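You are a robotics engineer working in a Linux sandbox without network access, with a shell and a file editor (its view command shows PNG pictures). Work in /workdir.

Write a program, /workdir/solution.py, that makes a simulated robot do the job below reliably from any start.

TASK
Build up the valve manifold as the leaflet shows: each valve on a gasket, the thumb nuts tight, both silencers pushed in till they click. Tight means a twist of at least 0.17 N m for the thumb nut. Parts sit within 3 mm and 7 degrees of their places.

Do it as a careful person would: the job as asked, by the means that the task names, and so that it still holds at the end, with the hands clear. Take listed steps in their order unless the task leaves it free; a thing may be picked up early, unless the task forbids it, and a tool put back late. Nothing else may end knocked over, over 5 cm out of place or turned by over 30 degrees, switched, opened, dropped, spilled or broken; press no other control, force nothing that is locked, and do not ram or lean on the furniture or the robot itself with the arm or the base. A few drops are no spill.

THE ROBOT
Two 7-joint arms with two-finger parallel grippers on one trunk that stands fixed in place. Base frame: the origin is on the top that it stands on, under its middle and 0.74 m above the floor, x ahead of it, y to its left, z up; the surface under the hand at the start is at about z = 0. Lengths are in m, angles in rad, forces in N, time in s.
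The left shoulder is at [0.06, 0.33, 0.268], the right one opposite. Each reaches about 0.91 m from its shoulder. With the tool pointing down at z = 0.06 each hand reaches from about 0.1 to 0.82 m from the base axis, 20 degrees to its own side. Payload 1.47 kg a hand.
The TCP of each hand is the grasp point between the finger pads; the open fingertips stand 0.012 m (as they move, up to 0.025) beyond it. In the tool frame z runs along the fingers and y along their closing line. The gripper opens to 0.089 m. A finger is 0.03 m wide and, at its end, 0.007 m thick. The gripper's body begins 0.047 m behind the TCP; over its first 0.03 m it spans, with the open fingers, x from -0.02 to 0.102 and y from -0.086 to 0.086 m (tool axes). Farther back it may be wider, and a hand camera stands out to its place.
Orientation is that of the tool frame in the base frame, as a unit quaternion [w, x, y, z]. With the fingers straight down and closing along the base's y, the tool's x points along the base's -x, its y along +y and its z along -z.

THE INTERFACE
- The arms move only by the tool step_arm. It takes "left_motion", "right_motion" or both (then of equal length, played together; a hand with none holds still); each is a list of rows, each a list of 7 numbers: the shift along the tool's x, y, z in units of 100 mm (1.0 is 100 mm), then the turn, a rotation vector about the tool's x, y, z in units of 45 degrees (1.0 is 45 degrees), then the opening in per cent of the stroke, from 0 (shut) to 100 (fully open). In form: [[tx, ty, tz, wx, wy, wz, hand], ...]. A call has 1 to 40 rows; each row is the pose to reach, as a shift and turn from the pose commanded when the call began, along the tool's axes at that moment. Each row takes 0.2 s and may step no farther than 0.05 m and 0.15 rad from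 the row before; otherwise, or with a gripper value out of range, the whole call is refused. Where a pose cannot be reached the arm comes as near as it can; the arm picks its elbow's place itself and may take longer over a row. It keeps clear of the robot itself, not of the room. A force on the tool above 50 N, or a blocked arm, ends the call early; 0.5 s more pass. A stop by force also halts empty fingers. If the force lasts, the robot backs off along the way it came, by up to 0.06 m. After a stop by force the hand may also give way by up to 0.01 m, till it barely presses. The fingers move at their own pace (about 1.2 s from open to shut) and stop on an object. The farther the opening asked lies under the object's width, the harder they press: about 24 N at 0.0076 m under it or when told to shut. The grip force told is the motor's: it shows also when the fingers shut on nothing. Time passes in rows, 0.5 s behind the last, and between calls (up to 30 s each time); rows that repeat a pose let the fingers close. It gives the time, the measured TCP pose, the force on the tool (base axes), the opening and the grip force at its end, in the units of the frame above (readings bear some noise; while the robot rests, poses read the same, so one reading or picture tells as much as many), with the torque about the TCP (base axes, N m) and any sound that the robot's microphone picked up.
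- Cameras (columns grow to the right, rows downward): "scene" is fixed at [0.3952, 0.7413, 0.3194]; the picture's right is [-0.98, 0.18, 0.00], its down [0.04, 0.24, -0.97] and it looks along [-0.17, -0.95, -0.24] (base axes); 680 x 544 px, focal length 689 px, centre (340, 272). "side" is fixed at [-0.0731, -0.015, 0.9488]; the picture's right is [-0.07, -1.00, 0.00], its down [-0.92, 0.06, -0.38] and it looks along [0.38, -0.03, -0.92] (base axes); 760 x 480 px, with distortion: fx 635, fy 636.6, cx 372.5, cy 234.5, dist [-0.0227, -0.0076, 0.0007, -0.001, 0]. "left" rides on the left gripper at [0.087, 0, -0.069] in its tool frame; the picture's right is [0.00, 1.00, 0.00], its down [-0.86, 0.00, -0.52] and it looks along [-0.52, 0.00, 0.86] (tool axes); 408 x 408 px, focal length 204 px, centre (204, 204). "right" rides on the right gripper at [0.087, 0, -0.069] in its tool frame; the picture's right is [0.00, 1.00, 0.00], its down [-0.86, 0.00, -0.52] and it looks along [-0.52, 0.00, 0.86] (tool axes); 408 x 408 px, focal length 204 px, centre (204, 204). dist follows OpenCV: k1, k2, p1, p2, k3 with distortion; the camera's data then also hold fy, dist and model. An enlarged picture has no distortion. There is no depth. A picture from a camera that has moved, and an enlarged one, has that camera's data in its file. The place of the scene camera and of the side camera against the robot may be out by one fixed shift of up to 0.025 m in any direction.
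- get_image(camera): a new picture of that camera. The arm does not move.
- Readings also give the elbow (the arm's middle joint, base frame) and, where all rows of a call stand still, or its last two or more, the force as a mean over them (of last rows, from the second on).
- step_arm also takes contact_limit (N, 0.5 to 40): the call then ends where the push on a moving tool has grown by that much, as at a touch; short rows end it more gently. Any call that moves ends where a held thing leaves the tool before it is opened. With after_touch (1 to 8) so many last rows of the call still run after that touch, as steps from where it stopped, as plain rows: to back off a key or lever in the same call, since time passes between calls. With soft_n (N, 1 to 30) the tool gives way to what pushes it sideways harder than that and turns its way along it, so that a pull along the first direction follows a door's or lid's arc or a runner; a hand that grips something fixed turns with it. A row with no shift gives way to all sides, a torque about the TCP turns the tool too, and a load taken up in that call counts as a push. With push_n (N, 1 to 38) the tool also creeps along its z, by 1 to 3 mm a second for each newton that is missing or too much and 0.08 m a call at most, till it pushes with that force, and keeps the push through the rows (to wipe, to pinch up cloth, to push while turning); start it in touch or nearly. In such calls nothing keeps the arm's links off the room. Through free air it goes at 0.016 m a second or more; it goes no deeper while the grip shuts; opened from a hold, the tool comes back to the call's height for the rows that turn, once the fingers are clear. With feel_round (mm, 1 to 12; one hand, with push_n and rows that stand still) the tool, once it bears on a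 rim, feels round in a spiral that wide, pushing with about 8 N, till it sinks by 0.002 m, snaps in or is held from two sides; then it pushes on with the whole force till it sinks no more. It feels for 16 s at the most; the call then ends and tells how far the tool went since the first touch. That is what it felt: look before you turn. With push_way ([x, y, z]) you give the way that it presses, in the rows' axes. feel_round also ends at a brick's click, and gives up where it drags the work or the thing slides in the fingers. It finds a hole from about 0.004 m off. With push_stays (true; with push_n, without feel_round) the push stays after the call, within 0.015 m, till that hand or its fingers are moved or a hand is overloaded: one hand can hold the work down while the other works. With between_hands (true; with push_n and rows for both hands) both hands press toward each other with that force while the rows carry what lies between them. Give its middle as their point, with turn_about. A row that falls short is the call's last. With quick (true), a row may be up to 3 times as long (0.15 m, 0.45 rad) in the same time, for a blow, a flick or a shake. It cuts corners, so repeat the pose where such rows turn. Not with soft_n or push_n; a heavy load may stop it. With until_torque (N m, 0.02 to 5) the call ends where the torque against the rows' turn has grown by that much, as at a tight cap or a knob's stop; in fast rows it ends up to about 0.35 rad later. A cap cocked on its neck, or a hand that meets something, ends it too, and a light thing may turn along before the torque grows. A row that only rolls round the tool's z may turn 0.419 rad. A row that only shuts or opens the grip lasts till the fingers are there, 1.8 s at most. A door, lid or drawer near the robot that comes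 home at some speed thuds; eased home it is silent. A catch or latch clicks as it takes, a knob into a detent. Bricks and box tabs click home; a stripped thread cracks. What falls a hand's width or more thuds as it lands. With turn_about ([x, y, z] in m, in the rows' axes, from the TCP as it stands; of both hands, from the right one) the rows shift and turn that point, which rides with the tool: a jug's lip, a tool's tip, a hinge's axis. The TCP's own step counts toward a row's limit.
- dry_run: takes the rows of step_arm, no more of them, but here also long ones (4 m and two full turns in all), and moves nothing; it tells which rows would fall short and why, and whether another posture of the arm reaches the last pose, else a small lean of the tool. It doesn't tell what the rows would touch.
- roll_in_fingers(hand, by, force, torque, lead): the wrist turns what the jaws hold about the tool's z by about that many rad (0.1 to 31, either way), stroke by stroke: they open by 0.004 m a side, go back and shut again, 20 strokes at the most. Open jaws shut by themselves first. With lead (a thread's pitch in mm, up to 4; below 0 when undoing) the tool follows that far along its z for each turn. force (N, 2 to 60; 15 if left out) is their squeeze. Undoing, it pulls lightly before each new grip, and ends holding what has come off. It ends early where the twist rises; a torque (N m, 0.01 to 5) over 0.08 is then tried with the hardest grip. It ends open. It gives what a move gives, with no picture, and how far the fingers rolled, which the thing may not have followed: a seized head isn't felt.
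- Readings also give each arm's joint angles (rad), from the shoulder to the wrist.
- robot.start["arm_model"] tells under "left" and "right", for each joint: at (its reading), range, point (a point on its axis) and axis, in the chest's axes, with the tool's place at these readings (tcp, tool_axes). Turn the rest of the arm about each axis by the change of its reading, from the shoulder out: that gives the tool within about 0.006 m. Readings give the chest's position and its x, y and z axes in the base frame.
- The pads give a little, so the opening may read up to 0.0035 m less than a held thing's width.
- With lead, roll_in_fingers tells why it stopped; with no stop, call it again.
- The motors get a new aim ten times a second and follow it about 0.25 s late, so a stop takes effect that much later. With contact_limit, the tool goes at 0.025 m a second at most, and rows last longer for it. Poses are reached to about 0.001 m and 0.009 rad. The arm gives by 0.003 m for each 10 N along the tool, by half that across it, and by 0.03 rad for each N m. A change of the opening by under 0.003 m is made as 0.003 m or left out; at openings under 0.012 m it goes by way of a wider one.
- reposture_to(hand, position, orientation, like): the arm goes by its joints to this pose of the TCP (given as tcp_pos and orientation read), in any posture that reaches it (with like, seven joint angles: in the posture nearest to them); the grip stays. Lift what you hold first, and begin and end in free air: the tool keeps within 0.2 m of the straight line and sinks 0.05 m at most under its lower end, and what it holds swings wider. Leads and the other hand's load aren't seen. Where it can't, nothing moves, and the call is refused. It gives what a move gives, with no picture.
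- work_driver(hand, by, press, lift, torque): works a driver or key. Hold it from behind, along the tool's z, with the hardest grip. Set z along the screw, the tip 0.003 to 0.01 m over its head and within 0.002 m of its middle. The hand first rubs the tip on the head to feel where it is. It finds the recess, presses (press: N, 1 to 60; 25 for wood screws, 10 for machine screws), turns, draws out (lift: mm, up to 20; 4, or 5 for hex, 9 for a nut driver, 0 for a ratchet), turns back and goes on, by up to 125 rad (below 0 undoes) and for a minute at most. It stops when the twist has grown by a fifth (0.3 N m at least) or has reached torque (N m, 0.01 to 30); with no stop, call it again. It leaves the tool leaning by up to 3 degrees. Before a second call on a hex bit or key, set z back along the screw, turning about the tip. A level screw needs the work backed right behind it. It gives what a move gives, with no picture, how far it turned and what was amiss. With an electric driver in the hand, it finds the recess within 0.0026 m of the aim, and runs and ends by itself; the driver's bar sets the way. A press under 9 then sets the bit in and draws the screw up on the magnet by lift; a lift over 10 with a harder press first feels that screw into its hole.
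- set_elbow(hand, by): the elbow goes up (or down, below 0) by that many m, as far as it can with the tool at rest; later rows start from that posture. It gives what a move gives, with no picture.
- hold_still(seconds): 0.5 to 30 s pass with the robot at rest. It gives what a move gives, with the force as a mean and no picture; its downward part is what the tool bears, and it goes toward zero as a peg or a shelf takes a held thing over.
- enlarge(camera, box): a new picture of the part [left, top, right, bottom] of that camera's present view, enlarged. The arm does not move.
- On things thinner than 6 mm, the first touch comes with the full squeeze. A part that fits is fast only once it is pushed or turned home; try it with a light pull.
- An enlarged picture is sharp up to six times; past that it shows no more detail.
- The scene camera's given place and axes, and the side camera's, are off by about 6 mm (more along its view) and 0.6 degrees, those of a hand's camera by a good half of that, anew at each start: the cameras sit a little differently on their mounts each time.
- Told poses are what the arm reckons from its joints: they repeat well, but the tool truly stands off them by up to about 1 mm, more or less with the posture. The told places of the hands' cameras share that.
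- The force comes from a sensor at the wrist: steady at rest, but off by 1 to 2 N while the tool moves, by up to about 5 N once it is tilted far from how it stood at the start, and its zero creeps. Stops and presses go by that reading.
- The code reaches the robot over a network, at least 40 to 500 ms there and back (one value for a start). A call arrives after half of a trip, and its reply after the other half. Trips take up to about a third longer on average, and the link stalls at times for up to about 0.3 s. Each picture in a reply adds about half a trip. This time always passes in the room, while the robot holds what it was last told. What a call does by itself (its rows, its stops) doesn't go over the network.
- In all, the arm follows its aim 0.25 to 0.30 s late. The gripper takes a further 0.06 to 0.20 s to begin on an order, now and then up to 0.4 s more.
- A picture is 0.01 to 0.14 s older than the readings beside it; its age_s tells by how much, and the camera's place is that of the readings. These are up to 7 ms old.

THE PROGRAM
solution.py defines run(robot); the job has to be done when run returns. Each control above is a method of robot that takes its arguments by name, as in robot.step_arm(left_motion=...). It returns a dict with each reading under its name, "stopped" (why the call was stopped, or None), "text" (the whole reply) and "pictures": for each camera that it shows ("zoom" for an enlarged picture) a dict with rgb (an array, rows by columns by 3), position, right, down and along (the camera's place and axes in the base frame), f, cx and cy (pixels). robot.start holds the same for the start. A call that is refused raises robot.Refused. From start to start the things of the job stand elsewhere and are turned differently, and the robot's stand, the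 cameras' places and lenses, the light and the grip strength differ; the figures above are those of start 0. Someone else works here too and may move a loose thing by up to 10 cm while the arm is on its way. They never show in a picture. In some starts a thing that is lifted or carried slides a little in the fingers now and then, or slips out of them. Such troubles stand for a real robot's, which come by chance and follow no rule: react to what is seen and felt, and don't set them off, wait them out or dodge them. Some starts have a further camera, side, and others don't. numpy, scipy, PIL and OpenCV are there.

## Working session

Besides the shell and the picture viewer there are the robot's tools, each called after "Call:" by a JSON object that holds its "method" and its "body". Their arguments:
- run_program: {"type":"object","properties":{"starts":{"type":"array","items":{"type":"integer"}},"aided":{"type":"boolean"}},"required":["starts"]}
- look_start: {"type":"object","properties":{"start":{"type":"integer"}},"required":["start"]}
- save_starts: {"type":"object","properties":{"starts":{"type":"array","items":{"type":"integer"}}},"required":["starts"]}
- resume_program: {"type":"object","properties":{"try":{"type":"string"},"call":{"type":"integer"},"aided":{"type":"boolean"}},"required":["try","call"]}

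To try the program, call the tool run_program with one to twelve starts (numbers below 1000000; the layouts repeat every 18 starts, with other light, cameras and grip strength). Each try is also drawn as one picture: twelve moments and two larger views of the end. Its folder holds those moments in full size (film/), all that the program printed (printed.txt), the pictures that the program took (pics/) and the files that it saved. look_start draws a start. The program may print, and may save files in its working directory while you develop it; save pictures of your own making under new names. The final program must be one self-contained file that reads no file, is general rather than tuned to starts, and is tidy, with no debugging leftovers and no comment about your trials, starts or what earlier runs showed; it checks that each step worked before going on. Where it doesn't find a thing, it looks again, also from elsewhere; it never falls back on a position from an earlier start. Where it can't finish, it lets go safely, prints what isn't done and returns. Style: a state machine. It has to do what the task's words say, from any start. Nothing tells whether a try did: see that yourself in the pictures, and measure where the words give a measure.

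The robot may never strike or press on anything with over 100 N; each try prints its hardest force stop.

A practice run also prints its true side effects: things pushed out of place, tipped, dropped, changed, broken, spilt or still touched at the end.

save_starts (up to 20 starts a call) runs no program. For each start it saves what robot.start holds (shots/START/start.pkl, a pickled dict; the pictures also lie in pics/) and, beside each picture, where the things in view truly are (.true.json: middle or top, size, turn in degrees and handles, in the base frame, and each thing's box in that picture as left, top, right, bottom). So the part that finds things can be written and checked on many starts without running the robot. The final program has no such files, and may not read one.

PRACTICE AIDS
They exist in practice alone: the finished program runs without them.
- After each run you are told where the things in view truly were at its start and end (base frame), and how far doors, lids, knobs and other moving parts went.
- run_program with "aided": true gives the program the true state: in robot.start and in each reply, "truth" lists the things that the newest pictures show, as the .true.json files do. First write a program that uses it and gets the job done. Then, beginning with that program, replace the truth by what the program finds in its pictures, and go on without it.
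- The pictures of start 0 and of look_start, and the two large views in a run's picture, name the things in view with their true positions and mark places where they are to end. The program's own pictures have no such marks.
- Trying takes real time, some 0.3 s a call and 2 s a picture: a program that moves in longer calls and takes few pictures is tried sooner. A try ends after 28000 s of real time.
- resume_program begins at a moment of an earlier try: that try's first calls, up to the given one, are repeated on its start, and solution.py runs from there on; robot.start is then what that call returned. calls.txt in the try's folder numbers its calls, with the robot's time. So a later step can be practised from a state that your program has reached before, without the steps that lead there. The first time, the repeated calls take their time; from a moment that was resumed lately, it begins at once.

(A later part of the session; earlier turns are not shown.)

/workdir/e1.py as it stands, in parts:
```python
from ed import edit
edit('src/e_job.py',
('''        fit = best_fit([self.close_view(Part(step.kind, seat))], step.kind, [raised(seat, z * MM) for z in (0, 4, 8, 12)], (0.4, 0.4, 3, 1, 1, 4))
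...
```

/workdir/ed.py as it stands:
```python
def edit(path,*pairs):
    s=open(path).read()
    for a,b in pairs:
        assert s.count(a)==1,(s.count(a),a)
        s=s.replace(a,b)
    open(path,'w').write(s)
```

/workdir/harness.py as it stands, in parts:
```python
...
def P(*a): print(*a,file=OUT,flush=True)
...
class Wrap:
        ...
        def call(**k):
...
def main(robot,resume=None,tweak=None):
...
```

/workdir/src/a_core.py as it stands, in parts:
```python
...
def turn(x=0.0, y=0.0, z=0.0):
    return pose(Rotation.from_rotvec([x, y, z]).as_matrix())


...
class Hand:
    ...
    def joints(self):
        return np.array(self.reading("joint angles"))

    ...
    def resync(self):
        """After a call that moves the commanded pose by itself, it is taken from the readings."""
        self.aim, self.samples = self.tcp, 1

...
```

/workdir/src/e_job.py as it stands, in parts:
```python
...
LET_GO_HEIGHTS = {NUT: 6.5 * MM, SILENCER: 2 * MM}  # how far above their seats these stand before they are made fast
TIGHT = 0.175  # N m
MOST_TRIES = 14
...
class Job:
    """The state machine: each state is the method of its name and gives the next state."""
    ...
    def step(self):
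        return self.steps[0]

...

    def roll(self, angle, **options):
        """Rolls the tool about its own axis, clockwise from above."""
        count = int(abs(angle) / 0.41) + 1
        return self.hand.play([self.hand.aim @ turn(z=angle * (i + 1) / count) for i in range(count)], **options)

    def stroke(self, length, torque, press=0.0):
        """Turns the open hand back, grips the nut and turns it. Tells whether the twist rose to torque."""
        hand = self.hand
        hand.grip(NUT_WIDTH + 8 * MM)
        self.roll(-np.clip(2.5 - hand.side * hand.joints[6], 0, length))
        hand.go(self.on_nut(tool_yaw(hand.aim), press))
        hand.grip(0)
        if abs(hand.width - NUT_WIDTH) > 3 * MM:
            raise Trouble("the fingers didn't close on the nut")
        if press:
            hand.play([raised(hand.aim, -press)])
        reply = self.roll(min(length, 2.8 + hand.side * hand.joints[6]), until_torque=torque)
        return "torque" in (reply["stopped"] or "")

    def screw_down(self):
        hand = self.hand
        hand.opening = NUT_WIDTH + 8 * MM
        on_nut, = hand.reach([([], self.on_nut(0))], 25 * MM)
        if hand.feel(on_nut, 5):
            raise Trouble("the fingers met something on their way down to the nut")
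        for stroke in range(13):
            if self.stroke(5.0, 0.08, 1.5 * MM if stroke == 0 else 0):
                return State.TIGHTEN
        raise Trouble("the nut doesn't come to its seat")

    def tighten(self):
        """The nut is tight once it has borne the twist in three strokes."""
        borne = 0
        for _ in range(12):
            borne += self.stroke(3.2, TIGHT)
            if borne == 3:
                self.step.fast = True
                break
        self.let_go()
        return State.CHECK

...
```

```bash
cd /workdir && for d in runs/02[5-9]_* runs/035_*; do f=$d/o.txt; [ -f $f ] && echo -n "$(basename $d):$(grep until_torque $f | tail -1 | sed 's/.* w [0-9.]* \([0-9.]*\) .*/\1/') "; done; echo
python - <<'EOT'
from ed import edit
edit('src/e_job.py',
('''    def roll(self, angle, **options):
        """Rolls the tool about its own axis, clockwise from above."""
        count = int(abs(angle) / 0.41) + 1
''','''    def roll(self, angle, pace=0.41, **options):
        """Rolls the tool about its own axis, clockwise from above, by no more than pace in a row."""
        count = int(abs(angle) / pace) + 1
'''),
('''    def stroke(self, length, torque, press=0.0):
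        """Turns the open hand back, grips the nut and turns it. Tells whether the twist rose to torque."""
''','''    def stroke(self, length, press=0.0, **options):
        """Turns the open hand back, grips the nut and turns it. Tells whether a torque asked for ended the turn."""
'''),
('''hand.joints[6]), until_torque=torque)
''','''hand.joints[6]), **options)
'''),
('''self.stroke(5.0, 0.08, 1.5 * MM if stroke == 0 else 0)''','''self.stroke(5.0, 1.5 * MM if stroke == 0 else 0, until_torque=0.08)'''),
('''        """The nut is tight once it has borne the twist in three strokes."""
        borne = 0
        for _ in range(12):
            borne += self.stroke(3.2, TIGHT)
            if borne == 3:
                self.step.fast = True
                break
''','''        """Turns on while the pads slip, then tries the twist slowly: a stop in a fast turn springs back and undoes the nut."""
        for _ in range(3):
            for _ in range(4):
                self.stroke(5.0)
            self.step.fast = self.stroke(0.25, pace=0.025, until_torque=TIGHT)
            if self.step.fast:
                break
'''),
('TIGHT = 0.175  # N m','TIGHT = 0.18  # N m'))
EOT
cat > exp_tight.py <<'EOT'
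exec(open('/workdir/harness.py').read())
def nut(w,hand):
    hand.call('get_image',camera='right')
    return [t['yaw'] for t in w.truth if 'nut' in t['name'] and t['centre'][2]>0.06 and abs(t['centre'][1]-hand.tcp[1,3])<0.01]
def tweak(job,w):
    hand=job.hand; hand.readings.update({k:v for k,v in w.start.items() if k!="pictures"}); hand.resync()
    job.steps=job.steps[:3]
    f=Job.stroke
    def g(self,*a,**k):
        r=f(self,*a,**k); P('STROKE',a,k,r,nut(w,hand)); return r
    Job.stroke=g
def run(robot): main(robot,resume=(RUN,CALL),tweak=tweak)
EOT
(echo "RUN,CALL='029_start48',626"; cat exp_tight.py) > solution.py; grep -n "^TIGHTEN" runs/035_start1*/o.txt | awk -F: '{print $1,$3}' | cut -c1-60 | awk 'NR%3==1'
```

```text
025_start20:27.8 025_start21:27.5 025_start26:27.8 025_start27:25.2 025_start28:28.2 025_start29:27.6 026_start30: 026_start31: 026_start32: 026_start33: 026_start34: 026_start35: 027_start37:27.8 027_start38:28.2 027_start39:27.6 027_start44:28.5 028_start37:27.5 028_start40:28.3 028_start41: 028_start42:28.5 029_start40:28.1 029_start41: 029_start43:28.2 029_start45:24.1 029_start46:27.6 029_start47:28.5 029_start48:23.9 029_start50:27.7 035_start108:27.8 035_start109:27.9 035_start110:26.7 035_start111:28.3 035_start112:28.1 035_start113:27.6 035_start114:27.8 035_start115:28.6 035_start116:27.5 
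runs/035_start108/o.txt TIGHTEN #457 734s cpu 65 thumb nut o
runs/035_start109/o.txt TIGHTEN #430 729s cpu 46 thumb nut o
runs/035_start110/o.txt TIGHTEN #418 562s cpu 44 thumb nut o
runs/035_start111/o.txt TIGHTEN #418 564s cpu 60 thumb nut o
runs/035_start112/o.txt TIGHTEN #422 644s cpu 47 thumb nut o
runs/035_start113/o.txt TIGHTEN #422 714s cpu 51 thumb nut o
runs/035_start114/o.txt TIGHTEN #418 599s cpu 52 thumb nut o
runs/035_start115/o.txt TIGHTEN #416 552s cpu 54 thumb nut o
runs/035_start116/o.txt TIGHTEN #426 681s cpu 65 thumb nut o
```

Call:
{"method": "resume_program", "body": {"try": "029_start48", "call": 626, "aided": true}}

```text
start 48: the program ran to its end; ended at 1563 s after 299 calls; force stops 0; side effects: none; picture: runs/040_start48/film.png
truly, at the start (base frame, m): valve gasket middle [0.268, 0.176, 0.019], turned -90.0 degrees; solenoid valve middle [0.367, 0.068, 0.019], turned -90.0 degrees; valve gasket middle [0.268, 0.122, 0.019], turned -90.0 degrees; solenoid valve middle [0.367, 0.176, 0.019], turned -90.0 degrees; valve gasket middle [0.268, 0.068, 0.019], turned -90.0 degrees; solenoid valve middle [0.367, 0.122, 0.019], turned -90.0 degrees; thumb nut middle [0.309, -0.359, 0.013], turned -130.0 degrees; thumb nut middle [0.311, -0.414, 0.013], turned 130.0 degrees; thumb nut middle [0.268, -0.456, 0.013], turned 90.0 degrees; silencer middle [0.35, -0.346, 0.014], turned 177.0 degrees; silencer middle [0.341, -0.456, 0.013], turned 133.0 degrees; blue t-shirt middle [0.302, -0.669, 0.04], its own corners (two of the hem, then the upper outer ends) [[0.347, -0.728, 0.006], [0.299, -0.692, 0.005], [0.309, -0.57, 0.005], [0.385, -0.708, 0.005]], the middle of its top edge [0.295, -0.644, 0.061], 17% lying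 open; shirt basket middle [0.3, -0.665, 0.025], turned -90.0 degrees; valve manifold middle [0.303, -0.14, 0.038], turned -90.0 degrees; leaflet middle [0.541, -0.116, 0.133], turned -90.0 degrees; grey valve tray middle [0.323, 0.122, 0.009], turned -90.0 degrees
truly, at the end (base frame, m): valve gasket middle [0.303, -0.191, 0.034], turned -90.0 degrees; solenoid valve middle [0.314, -0.091, 0.05], turned -90.0 degrees; valve gasket middle [0.303, -0.09, 0.034], turned -89.0 degrees; solenoid valve middle [0.314, -0.141, 0.05], turned -93.0 degrees; solenoid valve middle [0.314, -0.19, 0.05], turned -90.0 degrees; thumb nut middle [0.303, -0.19, 0.072], turned -129.0 degrees; thumb nut middle [0.303, -0.09, 0.072], turned -177.0 degrees; thumb nut middle [0.303, -0.14, 0.072], turned 125.0 degrees; silencer middle [0.35, -0.346, 0.014], turned -180.0 degrees; silencer middle [0.341, -0.457, 0.013], turned -138.0 degrees; orange t-shirt middle [0.302, 0.391, 0.04], its own corners (two of the hem, then the upper outer ends) [[0.346, 0.332, 0.006], [0.298, 0.368, 0.005], [0.308, 0.49, 0.005], [0.385, 0.352, 0.005]], the middle of its top edge [0.295, 0.416, 0.061], 17% lying open; shirt basket middle [0.3, 0.395, 0.025], turned -90.0 degrees; yellow parts tray middle [0.303, -0.402, 0.011], turned -90.0 degrees; blue t-shirt middle [0.302, -0.669, 0.04], its own corners (two of the hem, then the upper outer ends) [[0.347, -0.728, 0.006], [0.299, -0.692, 0.005], [0.309, -0.57, 0.005], [0.385, -0.708, 0.005]], the middle of its top edge [0.295, -0.644, 0.061], 17% lying open; shirt basket middle [0.3, -0.665, 0.025], turned -90.0 degrees; folded blue t-shirt middle [0.553, -0.633, 0.031], turned -89.0 degrees
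The manifold is built.
```

```bash
cd /workdir && grep -E "STROKE|^[A-Z_]+ #|until_torque': 0.18|truth" runs/040_start48/o.txt | cut -c1-200
```

```text
TIGHTEN #626 0s cpu 1 thumb nut on station 1
STROKE (5.0,) {} False [-173.0]
STROKE (5.0,) {} False [-175.0]
STROKE (5.0,) {} False [-176.0]
STROKE (5.0,) {} False [-177.0]
   #655 1080s {'until_torque': 0.18} 11 | row 6: TORQUE | [303.  -89.   96.5] F [0.1, -0.5, -0.4] T [0.09, 0.02, 0.04] w 0.024 24.0 q7 2.377
STROKE (0.25,) {'pace': 0.025, 'until_torque': 0.18} True [-177.0]
CHECK #658 1084s cpu 1 thumb nut on station 1
   truth ('solenoid valve', [0.314, -0.09, 0.05], -90.0, 0) ('thumb nut', [0.303, -0.09, 0.072], -177.0, 0)
NEXT_STEP #664 1094s cpu 2 thumb nut on station 2
FIND #664 1094s cpu 2 thumb nut on station 2
   truth ('thumb nut', [0.268, -0.456, 0.013], 90.0, 0)
PICK #674 1114s cpu 9 thumb nut on station 2
CARRY #683 1132s cpu 10 thumb nut on station 2
   truth ('thumb nut', [0.269, -0.456, 0.043], 90.0, 1)
LOWER #688 1138s cpu 11 thumb nut on station 2
   truth ('thumb nut', [0.303, -0.14, 0.092], 154.0, 1)
CHECK #693 1145s cpu 11 thumb nut on station 2
   truth ('solenoid valve', [0.315, -0.141, 0.05], -92.0, 0) ('thumb nut', [0.303, -0.14, 0.078], 154.0, 0)
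SCREW_DOWN #699 1152s cpu 12 thumb nut on station 2
STROKE (5.0, 0.0015) {'until_torque': 0.08} False [-133.0]
STROKE (5.0, 0) {'until_torque': 0.08} False [-55.0]
STROKE (5.0, 0) {'until_torque': 0.08} False [25.0]
STROKE (5.0, 0) {'until_torque': 0.08} False [104.0]
STROKE (5.0, 0) {'until_torque': 0.08} False [-177.0]
STROKE (5.0, 0) {'until_torque': 0.08} False [-97.0]
STROKE (5.0, 0) {'until_torque': 0.08} False [-19.0]
STROKE (5.0, 0) {'until_torque': 0.08} True [163.0]
TIGHTEN #753 1257s cpu 12 thumb nut on station 2
STROKE (5.0,) {} False [130.0]
STROKE (5.0,) {} False [127.0]
STROKE (5.0,) {} False [126.0]
STROKE (5.0,) {} False [125.0]
   #782 1314s {'until_torque': 0.18} 11 | row 7: TORQUE | [ 303.4 -139.    96.5] F [-0.1, -0.1, -0.1] T [0.07, -0.07, -0.02] w 0.024 24.2 q7 2.323
STROKE (0.25,) {'pace': 0.025, 'until_torque': 0.18} True [125.0]
CHECK #785 1317s cpu 13 thumb nut on station 2
   truth ('solenoid valve', [0.315, -0.141, 0.05], -92.0, 0) ('thumb nut', [0.303, -0.14, 0.072], 125.0, 0)
NEXT_STEP #791 1327s cpu 14 thumb nut on station 3
FIND #791 1327s cpu 14 thumb nut on station 3
   truth ('thumb nut', [0.309, -0.359, 0.013], -130.0, 0)
PICK #801 1346s cpu 19 thumb nut on station 3
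CARRY #810 1363s cpu 20 thumb nut on station 3
   truth ('thumb nut', [0.309, -0.359, 0.043], -130.0, 0)
LOWER #815 1369s cpu 20 thumb nut on station 3
   truth ('thumb nut', [0.303, -0.19, 0.091], -103.0, 2)
CHECK #820 1376s cpu 20 thumb nut on station 3
   truth ('solenoid valve', [0.314, -0.189, 0.05], -90.0, 0) ('thumb nut', [0.303, -0.19, 0.078], -103.0, 0)
SCREW_DOWN #826 1383s cpu 22 thumb nut on station 3
STROKE (5.0, 0.0015) {'until_torque': 0.08} False [-29.0]
STROKE (5.0, 0) {'until_torque': 0.08} False [55.0]
STROKE (5.0, 0) {'until_torque': 0.08} False [142.0]
STROKE (5.0, 0) {'until_torque': 0.08} False [-131.0]
STROKE (5.0, 0) {'until_torque': 0.08} False [-44.0]
STROKE (5.0, 0) {'until_torque': 0.08} False [42.0]
STROKE (5.0, 0) {'until_torque': 0.08} False [129.0]
STROKE (5.0, 0) {'until_torque': 0.08} True [-117.0]
TIGHTEN #880 1488s cpu 22 thumb nut on station 3
STROKE (5.0,) {} False [-126.0]
STROKE (5.0,) {} False [-127.0]
STROKE (5.0,) {} False [-128.0]
STROKE (5.0,) {} False [-129.0]
   #909 1540s {'until_torque': 0.18} 11 | row 3: TORQUE | [ 302.8 -189.4   96.7] F [-0.7, 0.3, 0.0] T [0.03, -0.09, -0.08] w 0.024 23.4 q7 2.073
STROKE (0.25,) {'pace': 0.025, 'until_torque': 0.18} True [-129.0]
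CHECK #912 1543s cpu 22 thumb nut on station 3
   truth ('solenoid valve', [0.314, -0.19, 0.05], -90.0, 0) ('thumb nut', [0.303, -0.19, 0.072], -129.0, 0)
NEXT_STEP #918 1552s cpu 24 
FINISH #918 1552s cpu 24 
```

```bash
cd /workdir && grep -h "contact_limit': 26" runs/035_*/o.txt runs/029_*/o.txt | cut -c1-250; sed -n 148,175p runs/035_start112/o.txt | cut -c1-260
```

```text
   #740 1242s {'contact_limit': 26} 20 | row 20: TOUCH | [304.1  64.3  93.6] F [0.9, 0.4, 1.2] T [-0.18, 0.04, 0.03] w 0.0 22.9 q7 -0.552 heard=snap
   #789 1322s {'contact_limit': 26} 20 | row 20: TOUCH | [ 303.7 -143.8   93.5] F [-0.7, -0.2, 2.2] T [-0.12, 0.09, 0.02] w 0.0 22.1 q7 -0.922 heard=snap
   #713 1258s {'contact_limit': 26} 20 | row 20: TOUCH | [303.2 -34.9  93.9] F [-0.2, -0.5, 0.6] T [0.01, -0.06, -0.02] w 0.0 22.0 q7 -0.688 heard=snap
   #788 1416s {'contact_limit': 26} 20 | row 20: TOUCH | [ 304.  -243.1   94. ] F [-0.5, -0.8, 0.4] T [-0.01, -0.05, -0.01] w 0.0 20.6 q7 -1.225 heard=snap
   #709 1039s {'contact_limit': 26} 20 | None | [304.1 164.5  92.8] F [-3.5, -7.5, 21.0] T [-0.48, 0.06, 0.06] w 0.0 21.1 q7 -0.468 heard=snap
   #782 1148s {'contact_limit': 26} 20 | row 20: TOUCH | [303.8 -43.6  93.2] F [-0.3, 0.6, 0.9] T [-0.12, -0.1, 0.0] w 0.0 21.8 q7 -0.712 heard=snap
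   #727 1055s {'contact_limit': 26} 20 | row 20: TOUCH | [252.7 115.   93.6] F [-0.6, -0.9, 0.2] T [0.04, -0.09, 0.01] w 0.0 21.1 q7 -0.394 heard=snap
   #841 1250s {'contact_limit': 26} 20 | row 20: TOUCH | [252.4 -92.7  93.7] F [-1.2, -1.1, 0.6] T [0.12, -0.15, 0.01] w 0.0 21.4 q7 -0.698 heard=snap
   #742 1218s {'contact_limit': 26} 20 | None | [303.4  63.9  92. ] F [-3.8, -8.0, 20.9] T [-0.24, 0.08, -0.03] w 0.0 22.1 q7 -0.545 heard=snap
   #789 1292s {'contact_limit': 26} 20 | row 20: TOUCH | [ 302.6 -145.2   92.4] F [-0.3, -1.2, 0.8] T [0.09, 0.06, -0.02] w 0.0 22.1 q7 -0.934 heard=snap
   #791 1424s {'contact_limit': 26} 20 | row 20: TOUCH | [303.4 114.3  93.5] F [0.7, 0.1, -0.1] T [-0.07, -0.02, 0.01] w 0.0 23.1 q7 -0.478 heard=snap
   #866 1578s {'contact_limit': 26} 20 | row 20: TOUCH | [304.3 -92.9  93.6] F [0.3, 0.6, 0.2] T [-0.07, 0.04, 0.02] w 0.0 22.2 q7 -0.812 heard=snap
   #727 1111s {'contact_limit': 26} 20 | None | [304.7 115.4  93.3] F [-4.0, -7.4, 22.4] T [-0.48, 0.12, 0.08] w 0.0 21.8 q7 -0.483 heard=snap
   #808 1272s {'contact_limit': 26} 20 | row 20: TOUCH | [304.3 -93.5  93.5] F [-0.5, 0.0, 1.6] T [-0.15, 0.01, 0.03] w 0.0 21.7 q7 -0.817 heard=snap
   #727 1042s {'contact_limit': 26} 20 | row 20: TOUCH | [303.7  64.8  93.4] F [-1.2, -0.2, 0.5] T [-0.02, -0.25, -0.02] w 0.0 21.1 q7 -0.545 heard=snap
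   #800 1156s {'contact_limit': 26} 20 | row 20: TOUCH | [ 303.  -142.9   93.3] F [-1.0, 0.2, 1.1] T [0.02, -0.22, -0.01] w 0.0 22.3 q7 -0.918 heard=snap
   #714 1224s {'contact_limit': 26} 20 | row 20: TOUCH | [252.9  64.2  93.6] F [-0.7, 0.0, 0.4] T [-0.02, -0.07, -0.04] w 0.0 19.9 q7 -0.442 heard=snap
   #761 1303s {'contact_limit': 26} 20 | row 20: TOUCH | [ 253.3 -143.5   93.7] F [-0.8, -0.2, 1.4] T [-0.09, -0.05, -0.03] w 0.0 22.0 q7 -0.815 heard=snap
   #810 1297s {'contact_limit': 26} 20 | row 20: TOUCH | [304.3  64.2  93.6] F [-0.2, -0.5, 1.5] T [0.0, -0.02, 0.0] w 0.0 22.3 q7 -0.545 heard=snap
   #952 1544s {'contact_limit': 26} 20 | row 20: TOUCH | [ 303.9 -144.    93.7] F [-0.3, -0.1, 1.3] T [0.06, -0.03, 0.0] w 0.0 22.7 q7 -0.918 heard=snap
   #862 1276s {'contact_limit': 26} 20 | row 20: TOUCH | [302.3  65.6  93.8] F [0.3, -0.9, 1.0] T [0.03, 0.02, 0.0] w 0.0 19.4 q7 -0.538 heard=snap
   #937 1405s {'contact_limit': 26} 20 | row 20: TOUCH | [ 303.5 -142.9   93.9] F [-0.1, -0.8, 1.5] T [0.04, 0.0, 0.01] w 0.0 18.1 q7 -0.922 heard=snap
   #938 1385s {'contact_limit': 26} 20 | None | [303.  164.6  93.5] F [-3.8, -7.4, 20.9] T [-0.39, 0.12, 0.0] w 0.0 21.6 q7 -0.456 heard=snap
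   #1011 1502s {'contact_limit': 26} 20 | row 20: TOUCH | [303.  -43.7  93.5] F [-0.6, 1.0, 1.0] T [-0.09, -0.05, 0.05] w 0.0 21.8 q7 -0.71 heard=snap
   #957 1535s {'contact_limit': 26} 20 | row 20: TOUCH | [302.8 -35.4  93.6] F [-0.8, -0.2, 1.0] T [0.04, -0.05, 0.0] w 0.0 21.6 q7 -0.689 head pan, tilt=[-0.141, 1.077] heard=snap
   #1065 1734s {'contact_limit': 26} 20 | row 20: TOUCH | [ 303.7 -242.8   93.4] F [-1.0, -0.5, 1.5] T [0.01, -0.01, -0.01] w 0.0 20.9 q7 -1.218 head pan, tilt=[-0.141, 1.077] heard=snap
   #935 1564s {'contact_limit': 26} 20 | row 20: TOUCH | [304.3 -35.3  93.6] F [-0.5, -0.5, 1.0] T [0.1, -0.05, -0.04] w 0.0 17.9 q7 -0.698 heard=snap
   #1008 1692s {'contact_limit': 26} 20 | row 20: TOUCH | [ 303.7 -243.1   93.8] F [-1.2, -0.4, 1.4] T [0.11, -0.08, -0.02] w 0.0 16.0 q7 -1.223 heard=snap
CHECK #439 667s cpu 47 thumb nut on station 1
   fit check v68 share 0.79 moved [-0.14 -0.01  0.74 -0.05 -0.61  0.  ] at [302.49   8.62  66.12] up [ 0.01 -0.    1.  ]
NEXT_STEP #445 672s cpu 48 thumb nut on station 2
FIND #445 672s cpu 48 thumb nut on station 2
   stock v69 strewn=False 3.8s sil[337,-333,36]0.94 sil[338,-273,35]0.87 thu[267,-356,16]0.86 thu[267,-302,16]0.81 sil-X[318,-159,12]0.63 sil[343,-171,35]0.62 grey yellow
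   fit inspect v70 share 0.72 moved [-0.03 -0.1  -0.11 -0.26  0.3   0.  ] at [ 266.92 -356.16    6.26] up [-0.   -0.01  1.  ]
PICK #455 697s cpu 61 thumb nut on station 2
   #462 712s {'contact_limit': 5} 21 | None | [ 271.8 -357.    38.6] F [-0.4, -0.3, -0.2] T [0.07, -0.07, -0.01] w 0.0343 0.1 q7 0.073
   #464 715s {'contact_limit': 12} 6 | row 5: the held thing left the tool | [ 271.1 -357.    60. ] F [-0.3, -0.5, -0.6] T [0.09, -0.04, -0.01] w 0.0 17.9 q7 0.077
PRINT PICK: the thumb nut didn't come up in the fingers
RECOVER #464 715s cpu 64 thumb nut on station 2
CHECK #467 719s cpu 64 thumb nut on station 2
   fit check v72 share 0.18 moved [ 0.05 -0.02  5.11  0.02  0.11  0.  ] at [302.43 -41.37  70.61] up [-0. -0.  1.]
FIND #473 725s cpu 65 thumb nut on station 2
   stock v73 strewn=False 4.4s thu[267,-302,16]0.94 sil[338,-332,36]0.87 sil[339,-271,36]0.82 thu[268,-355,17]0.78 sil-X[268,-518,13]0.64 thu[194,-449,17]0.61 grey yellow
   stock v73 strewn=True 6.0s thu[268,-302,15]0.93 thu[267,-357,20]0.80 thu[376,-367,18]0.68 thu-X[268,-508,19]0.64 grey yellow
   fit study v75 share 0.75 moved [ 2.61 -0.13 -2.83  1.16 -8.25 -0.18] at [ 267.55 -358.43    7.  ] up [-0.16 -0.01  0.99]
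   study -> True
PICK #488 756s cpu 79 thumb nut on station 2
   #495 783s {'contact_limit': 5} 20 | None | [ 272.9 -355.7   38.7] F [-0.4, -0.6, -0.3] T [0.09, -0.05, -0.01] w 0.0337 0.0 q7 -2.67
   #497 786s {'contact_limit': 12} 6 | None | [ 273.1 -355.9   69.1] F [-0.5, -0.4, -0.9] T [0.07, -0.07, -0.02] w 0.0248 28.2 q7 -2.677
   grasp [ 267.43 -356.6    18.35] (0, 0, 11.5) depth 6.5 yaw -27 roll -8 tilt 12 gap 0.005 width 0.0248 28.2 held [ -3.21   0.    32.2    0.   163.37  -0.  ]
CARRY #497 786s cpu 85 thumb nut on station 2
   fit follow_load v76 share 0.80 moved [-0.11 -0.42  0.28  0.28  0.69 -0.  ] at [ 267.65 -358.63   37.58] up [ 0.07 -0.13  0.99]
   yaw -130 tilt 16 [ 0.85 -0.29  0.03  2.81  0.03  0.35 -0.02]
LOWER #502 794s cpu 85 thumb nut on station 2
   fit follow_load v77 share 0.79 moved [-0.58  0.41 -0.31  0.04  0.9  -0.  ] at [302.91 -40.35  85.08] up [-0.02  0.    1.  ]
   #505 797s {'contact_limit': 5} 10 | row 6: TOUCH | [298.7 -45.9 108.3] F [-0.3, -0.3, 0.2] T [0.07, -0.06, -0.02] w 0.0248 28.0 q7 -0.009
```

```bash
cd /workdir && sed -i 's/self.stroke(0.25, pace=0.025, until_torque=TIGHT)/self.stroke(0.4, pace=0.025, until_torque=TIGHT)/' src/e_job.py && cat src/*.py > solution.py && python - <<'EOT'
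import ast,re,collections
s=open('solution.py').read(); t=ast.parse(s)
defs=set()
for n in ast.walk(t):
    if isinstance(n,(ast.FunctionDef,ast.ClassDef)): defs.add(n.name)
    if isinstance(n,(ast.Import,ast.ImportFrom)): defs|={a.asname or a.name for a in n.names}
for n in t.body:
    if isinstance(n,ast.Assign):
        for x in ast.walk(n.targets[0]):
            if isinstance(x,ast.Name): defs.add(x.id)
for n in ast.walk(t):
    if isinstance(n,ast.Attribute) and isinstance(n.ctx,ast.Store): defs.add(n.attr)
print([d for d in defs if len(re.findall(r'\b'+d+r'\b',s))<2])
# unused locals / args
for f in ast.walk(t):
    if isinstance(f,ast.FunctionDef):
        st={x.id for x in ast.walk(f) if isinstance(x,ast.Name) and isinstance(x.ctx,ast.Store)}|{a.arg for a in f.args.args}
        ld={x.id for x in ast.walk(f) if isinstance(x,ast.Name) and isinstance(x.ctx,ast.Load)}
        u=st-ld-{'_','self'}
        if u: print(f.name,u)
print(max(map(len,s.split('\n'))), len(s.split('\n')))
print(re.findall(r'open\(|pickle|truth|start \d|run \d',s))
EOT
rm -rf src_v5; cp -r src src_v5
```

```text
['finish', 'find', 'press_home', 'recover', 'get_ready', 'carry', 'set_aside', 'calibrate', 'next_step', 'screw_down', 'read_leaflet', 'pick', 'tighten', 'shove', 'check']
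port_spots {'c'}
manifold_edges {'eye'}
146 1780
[]
```

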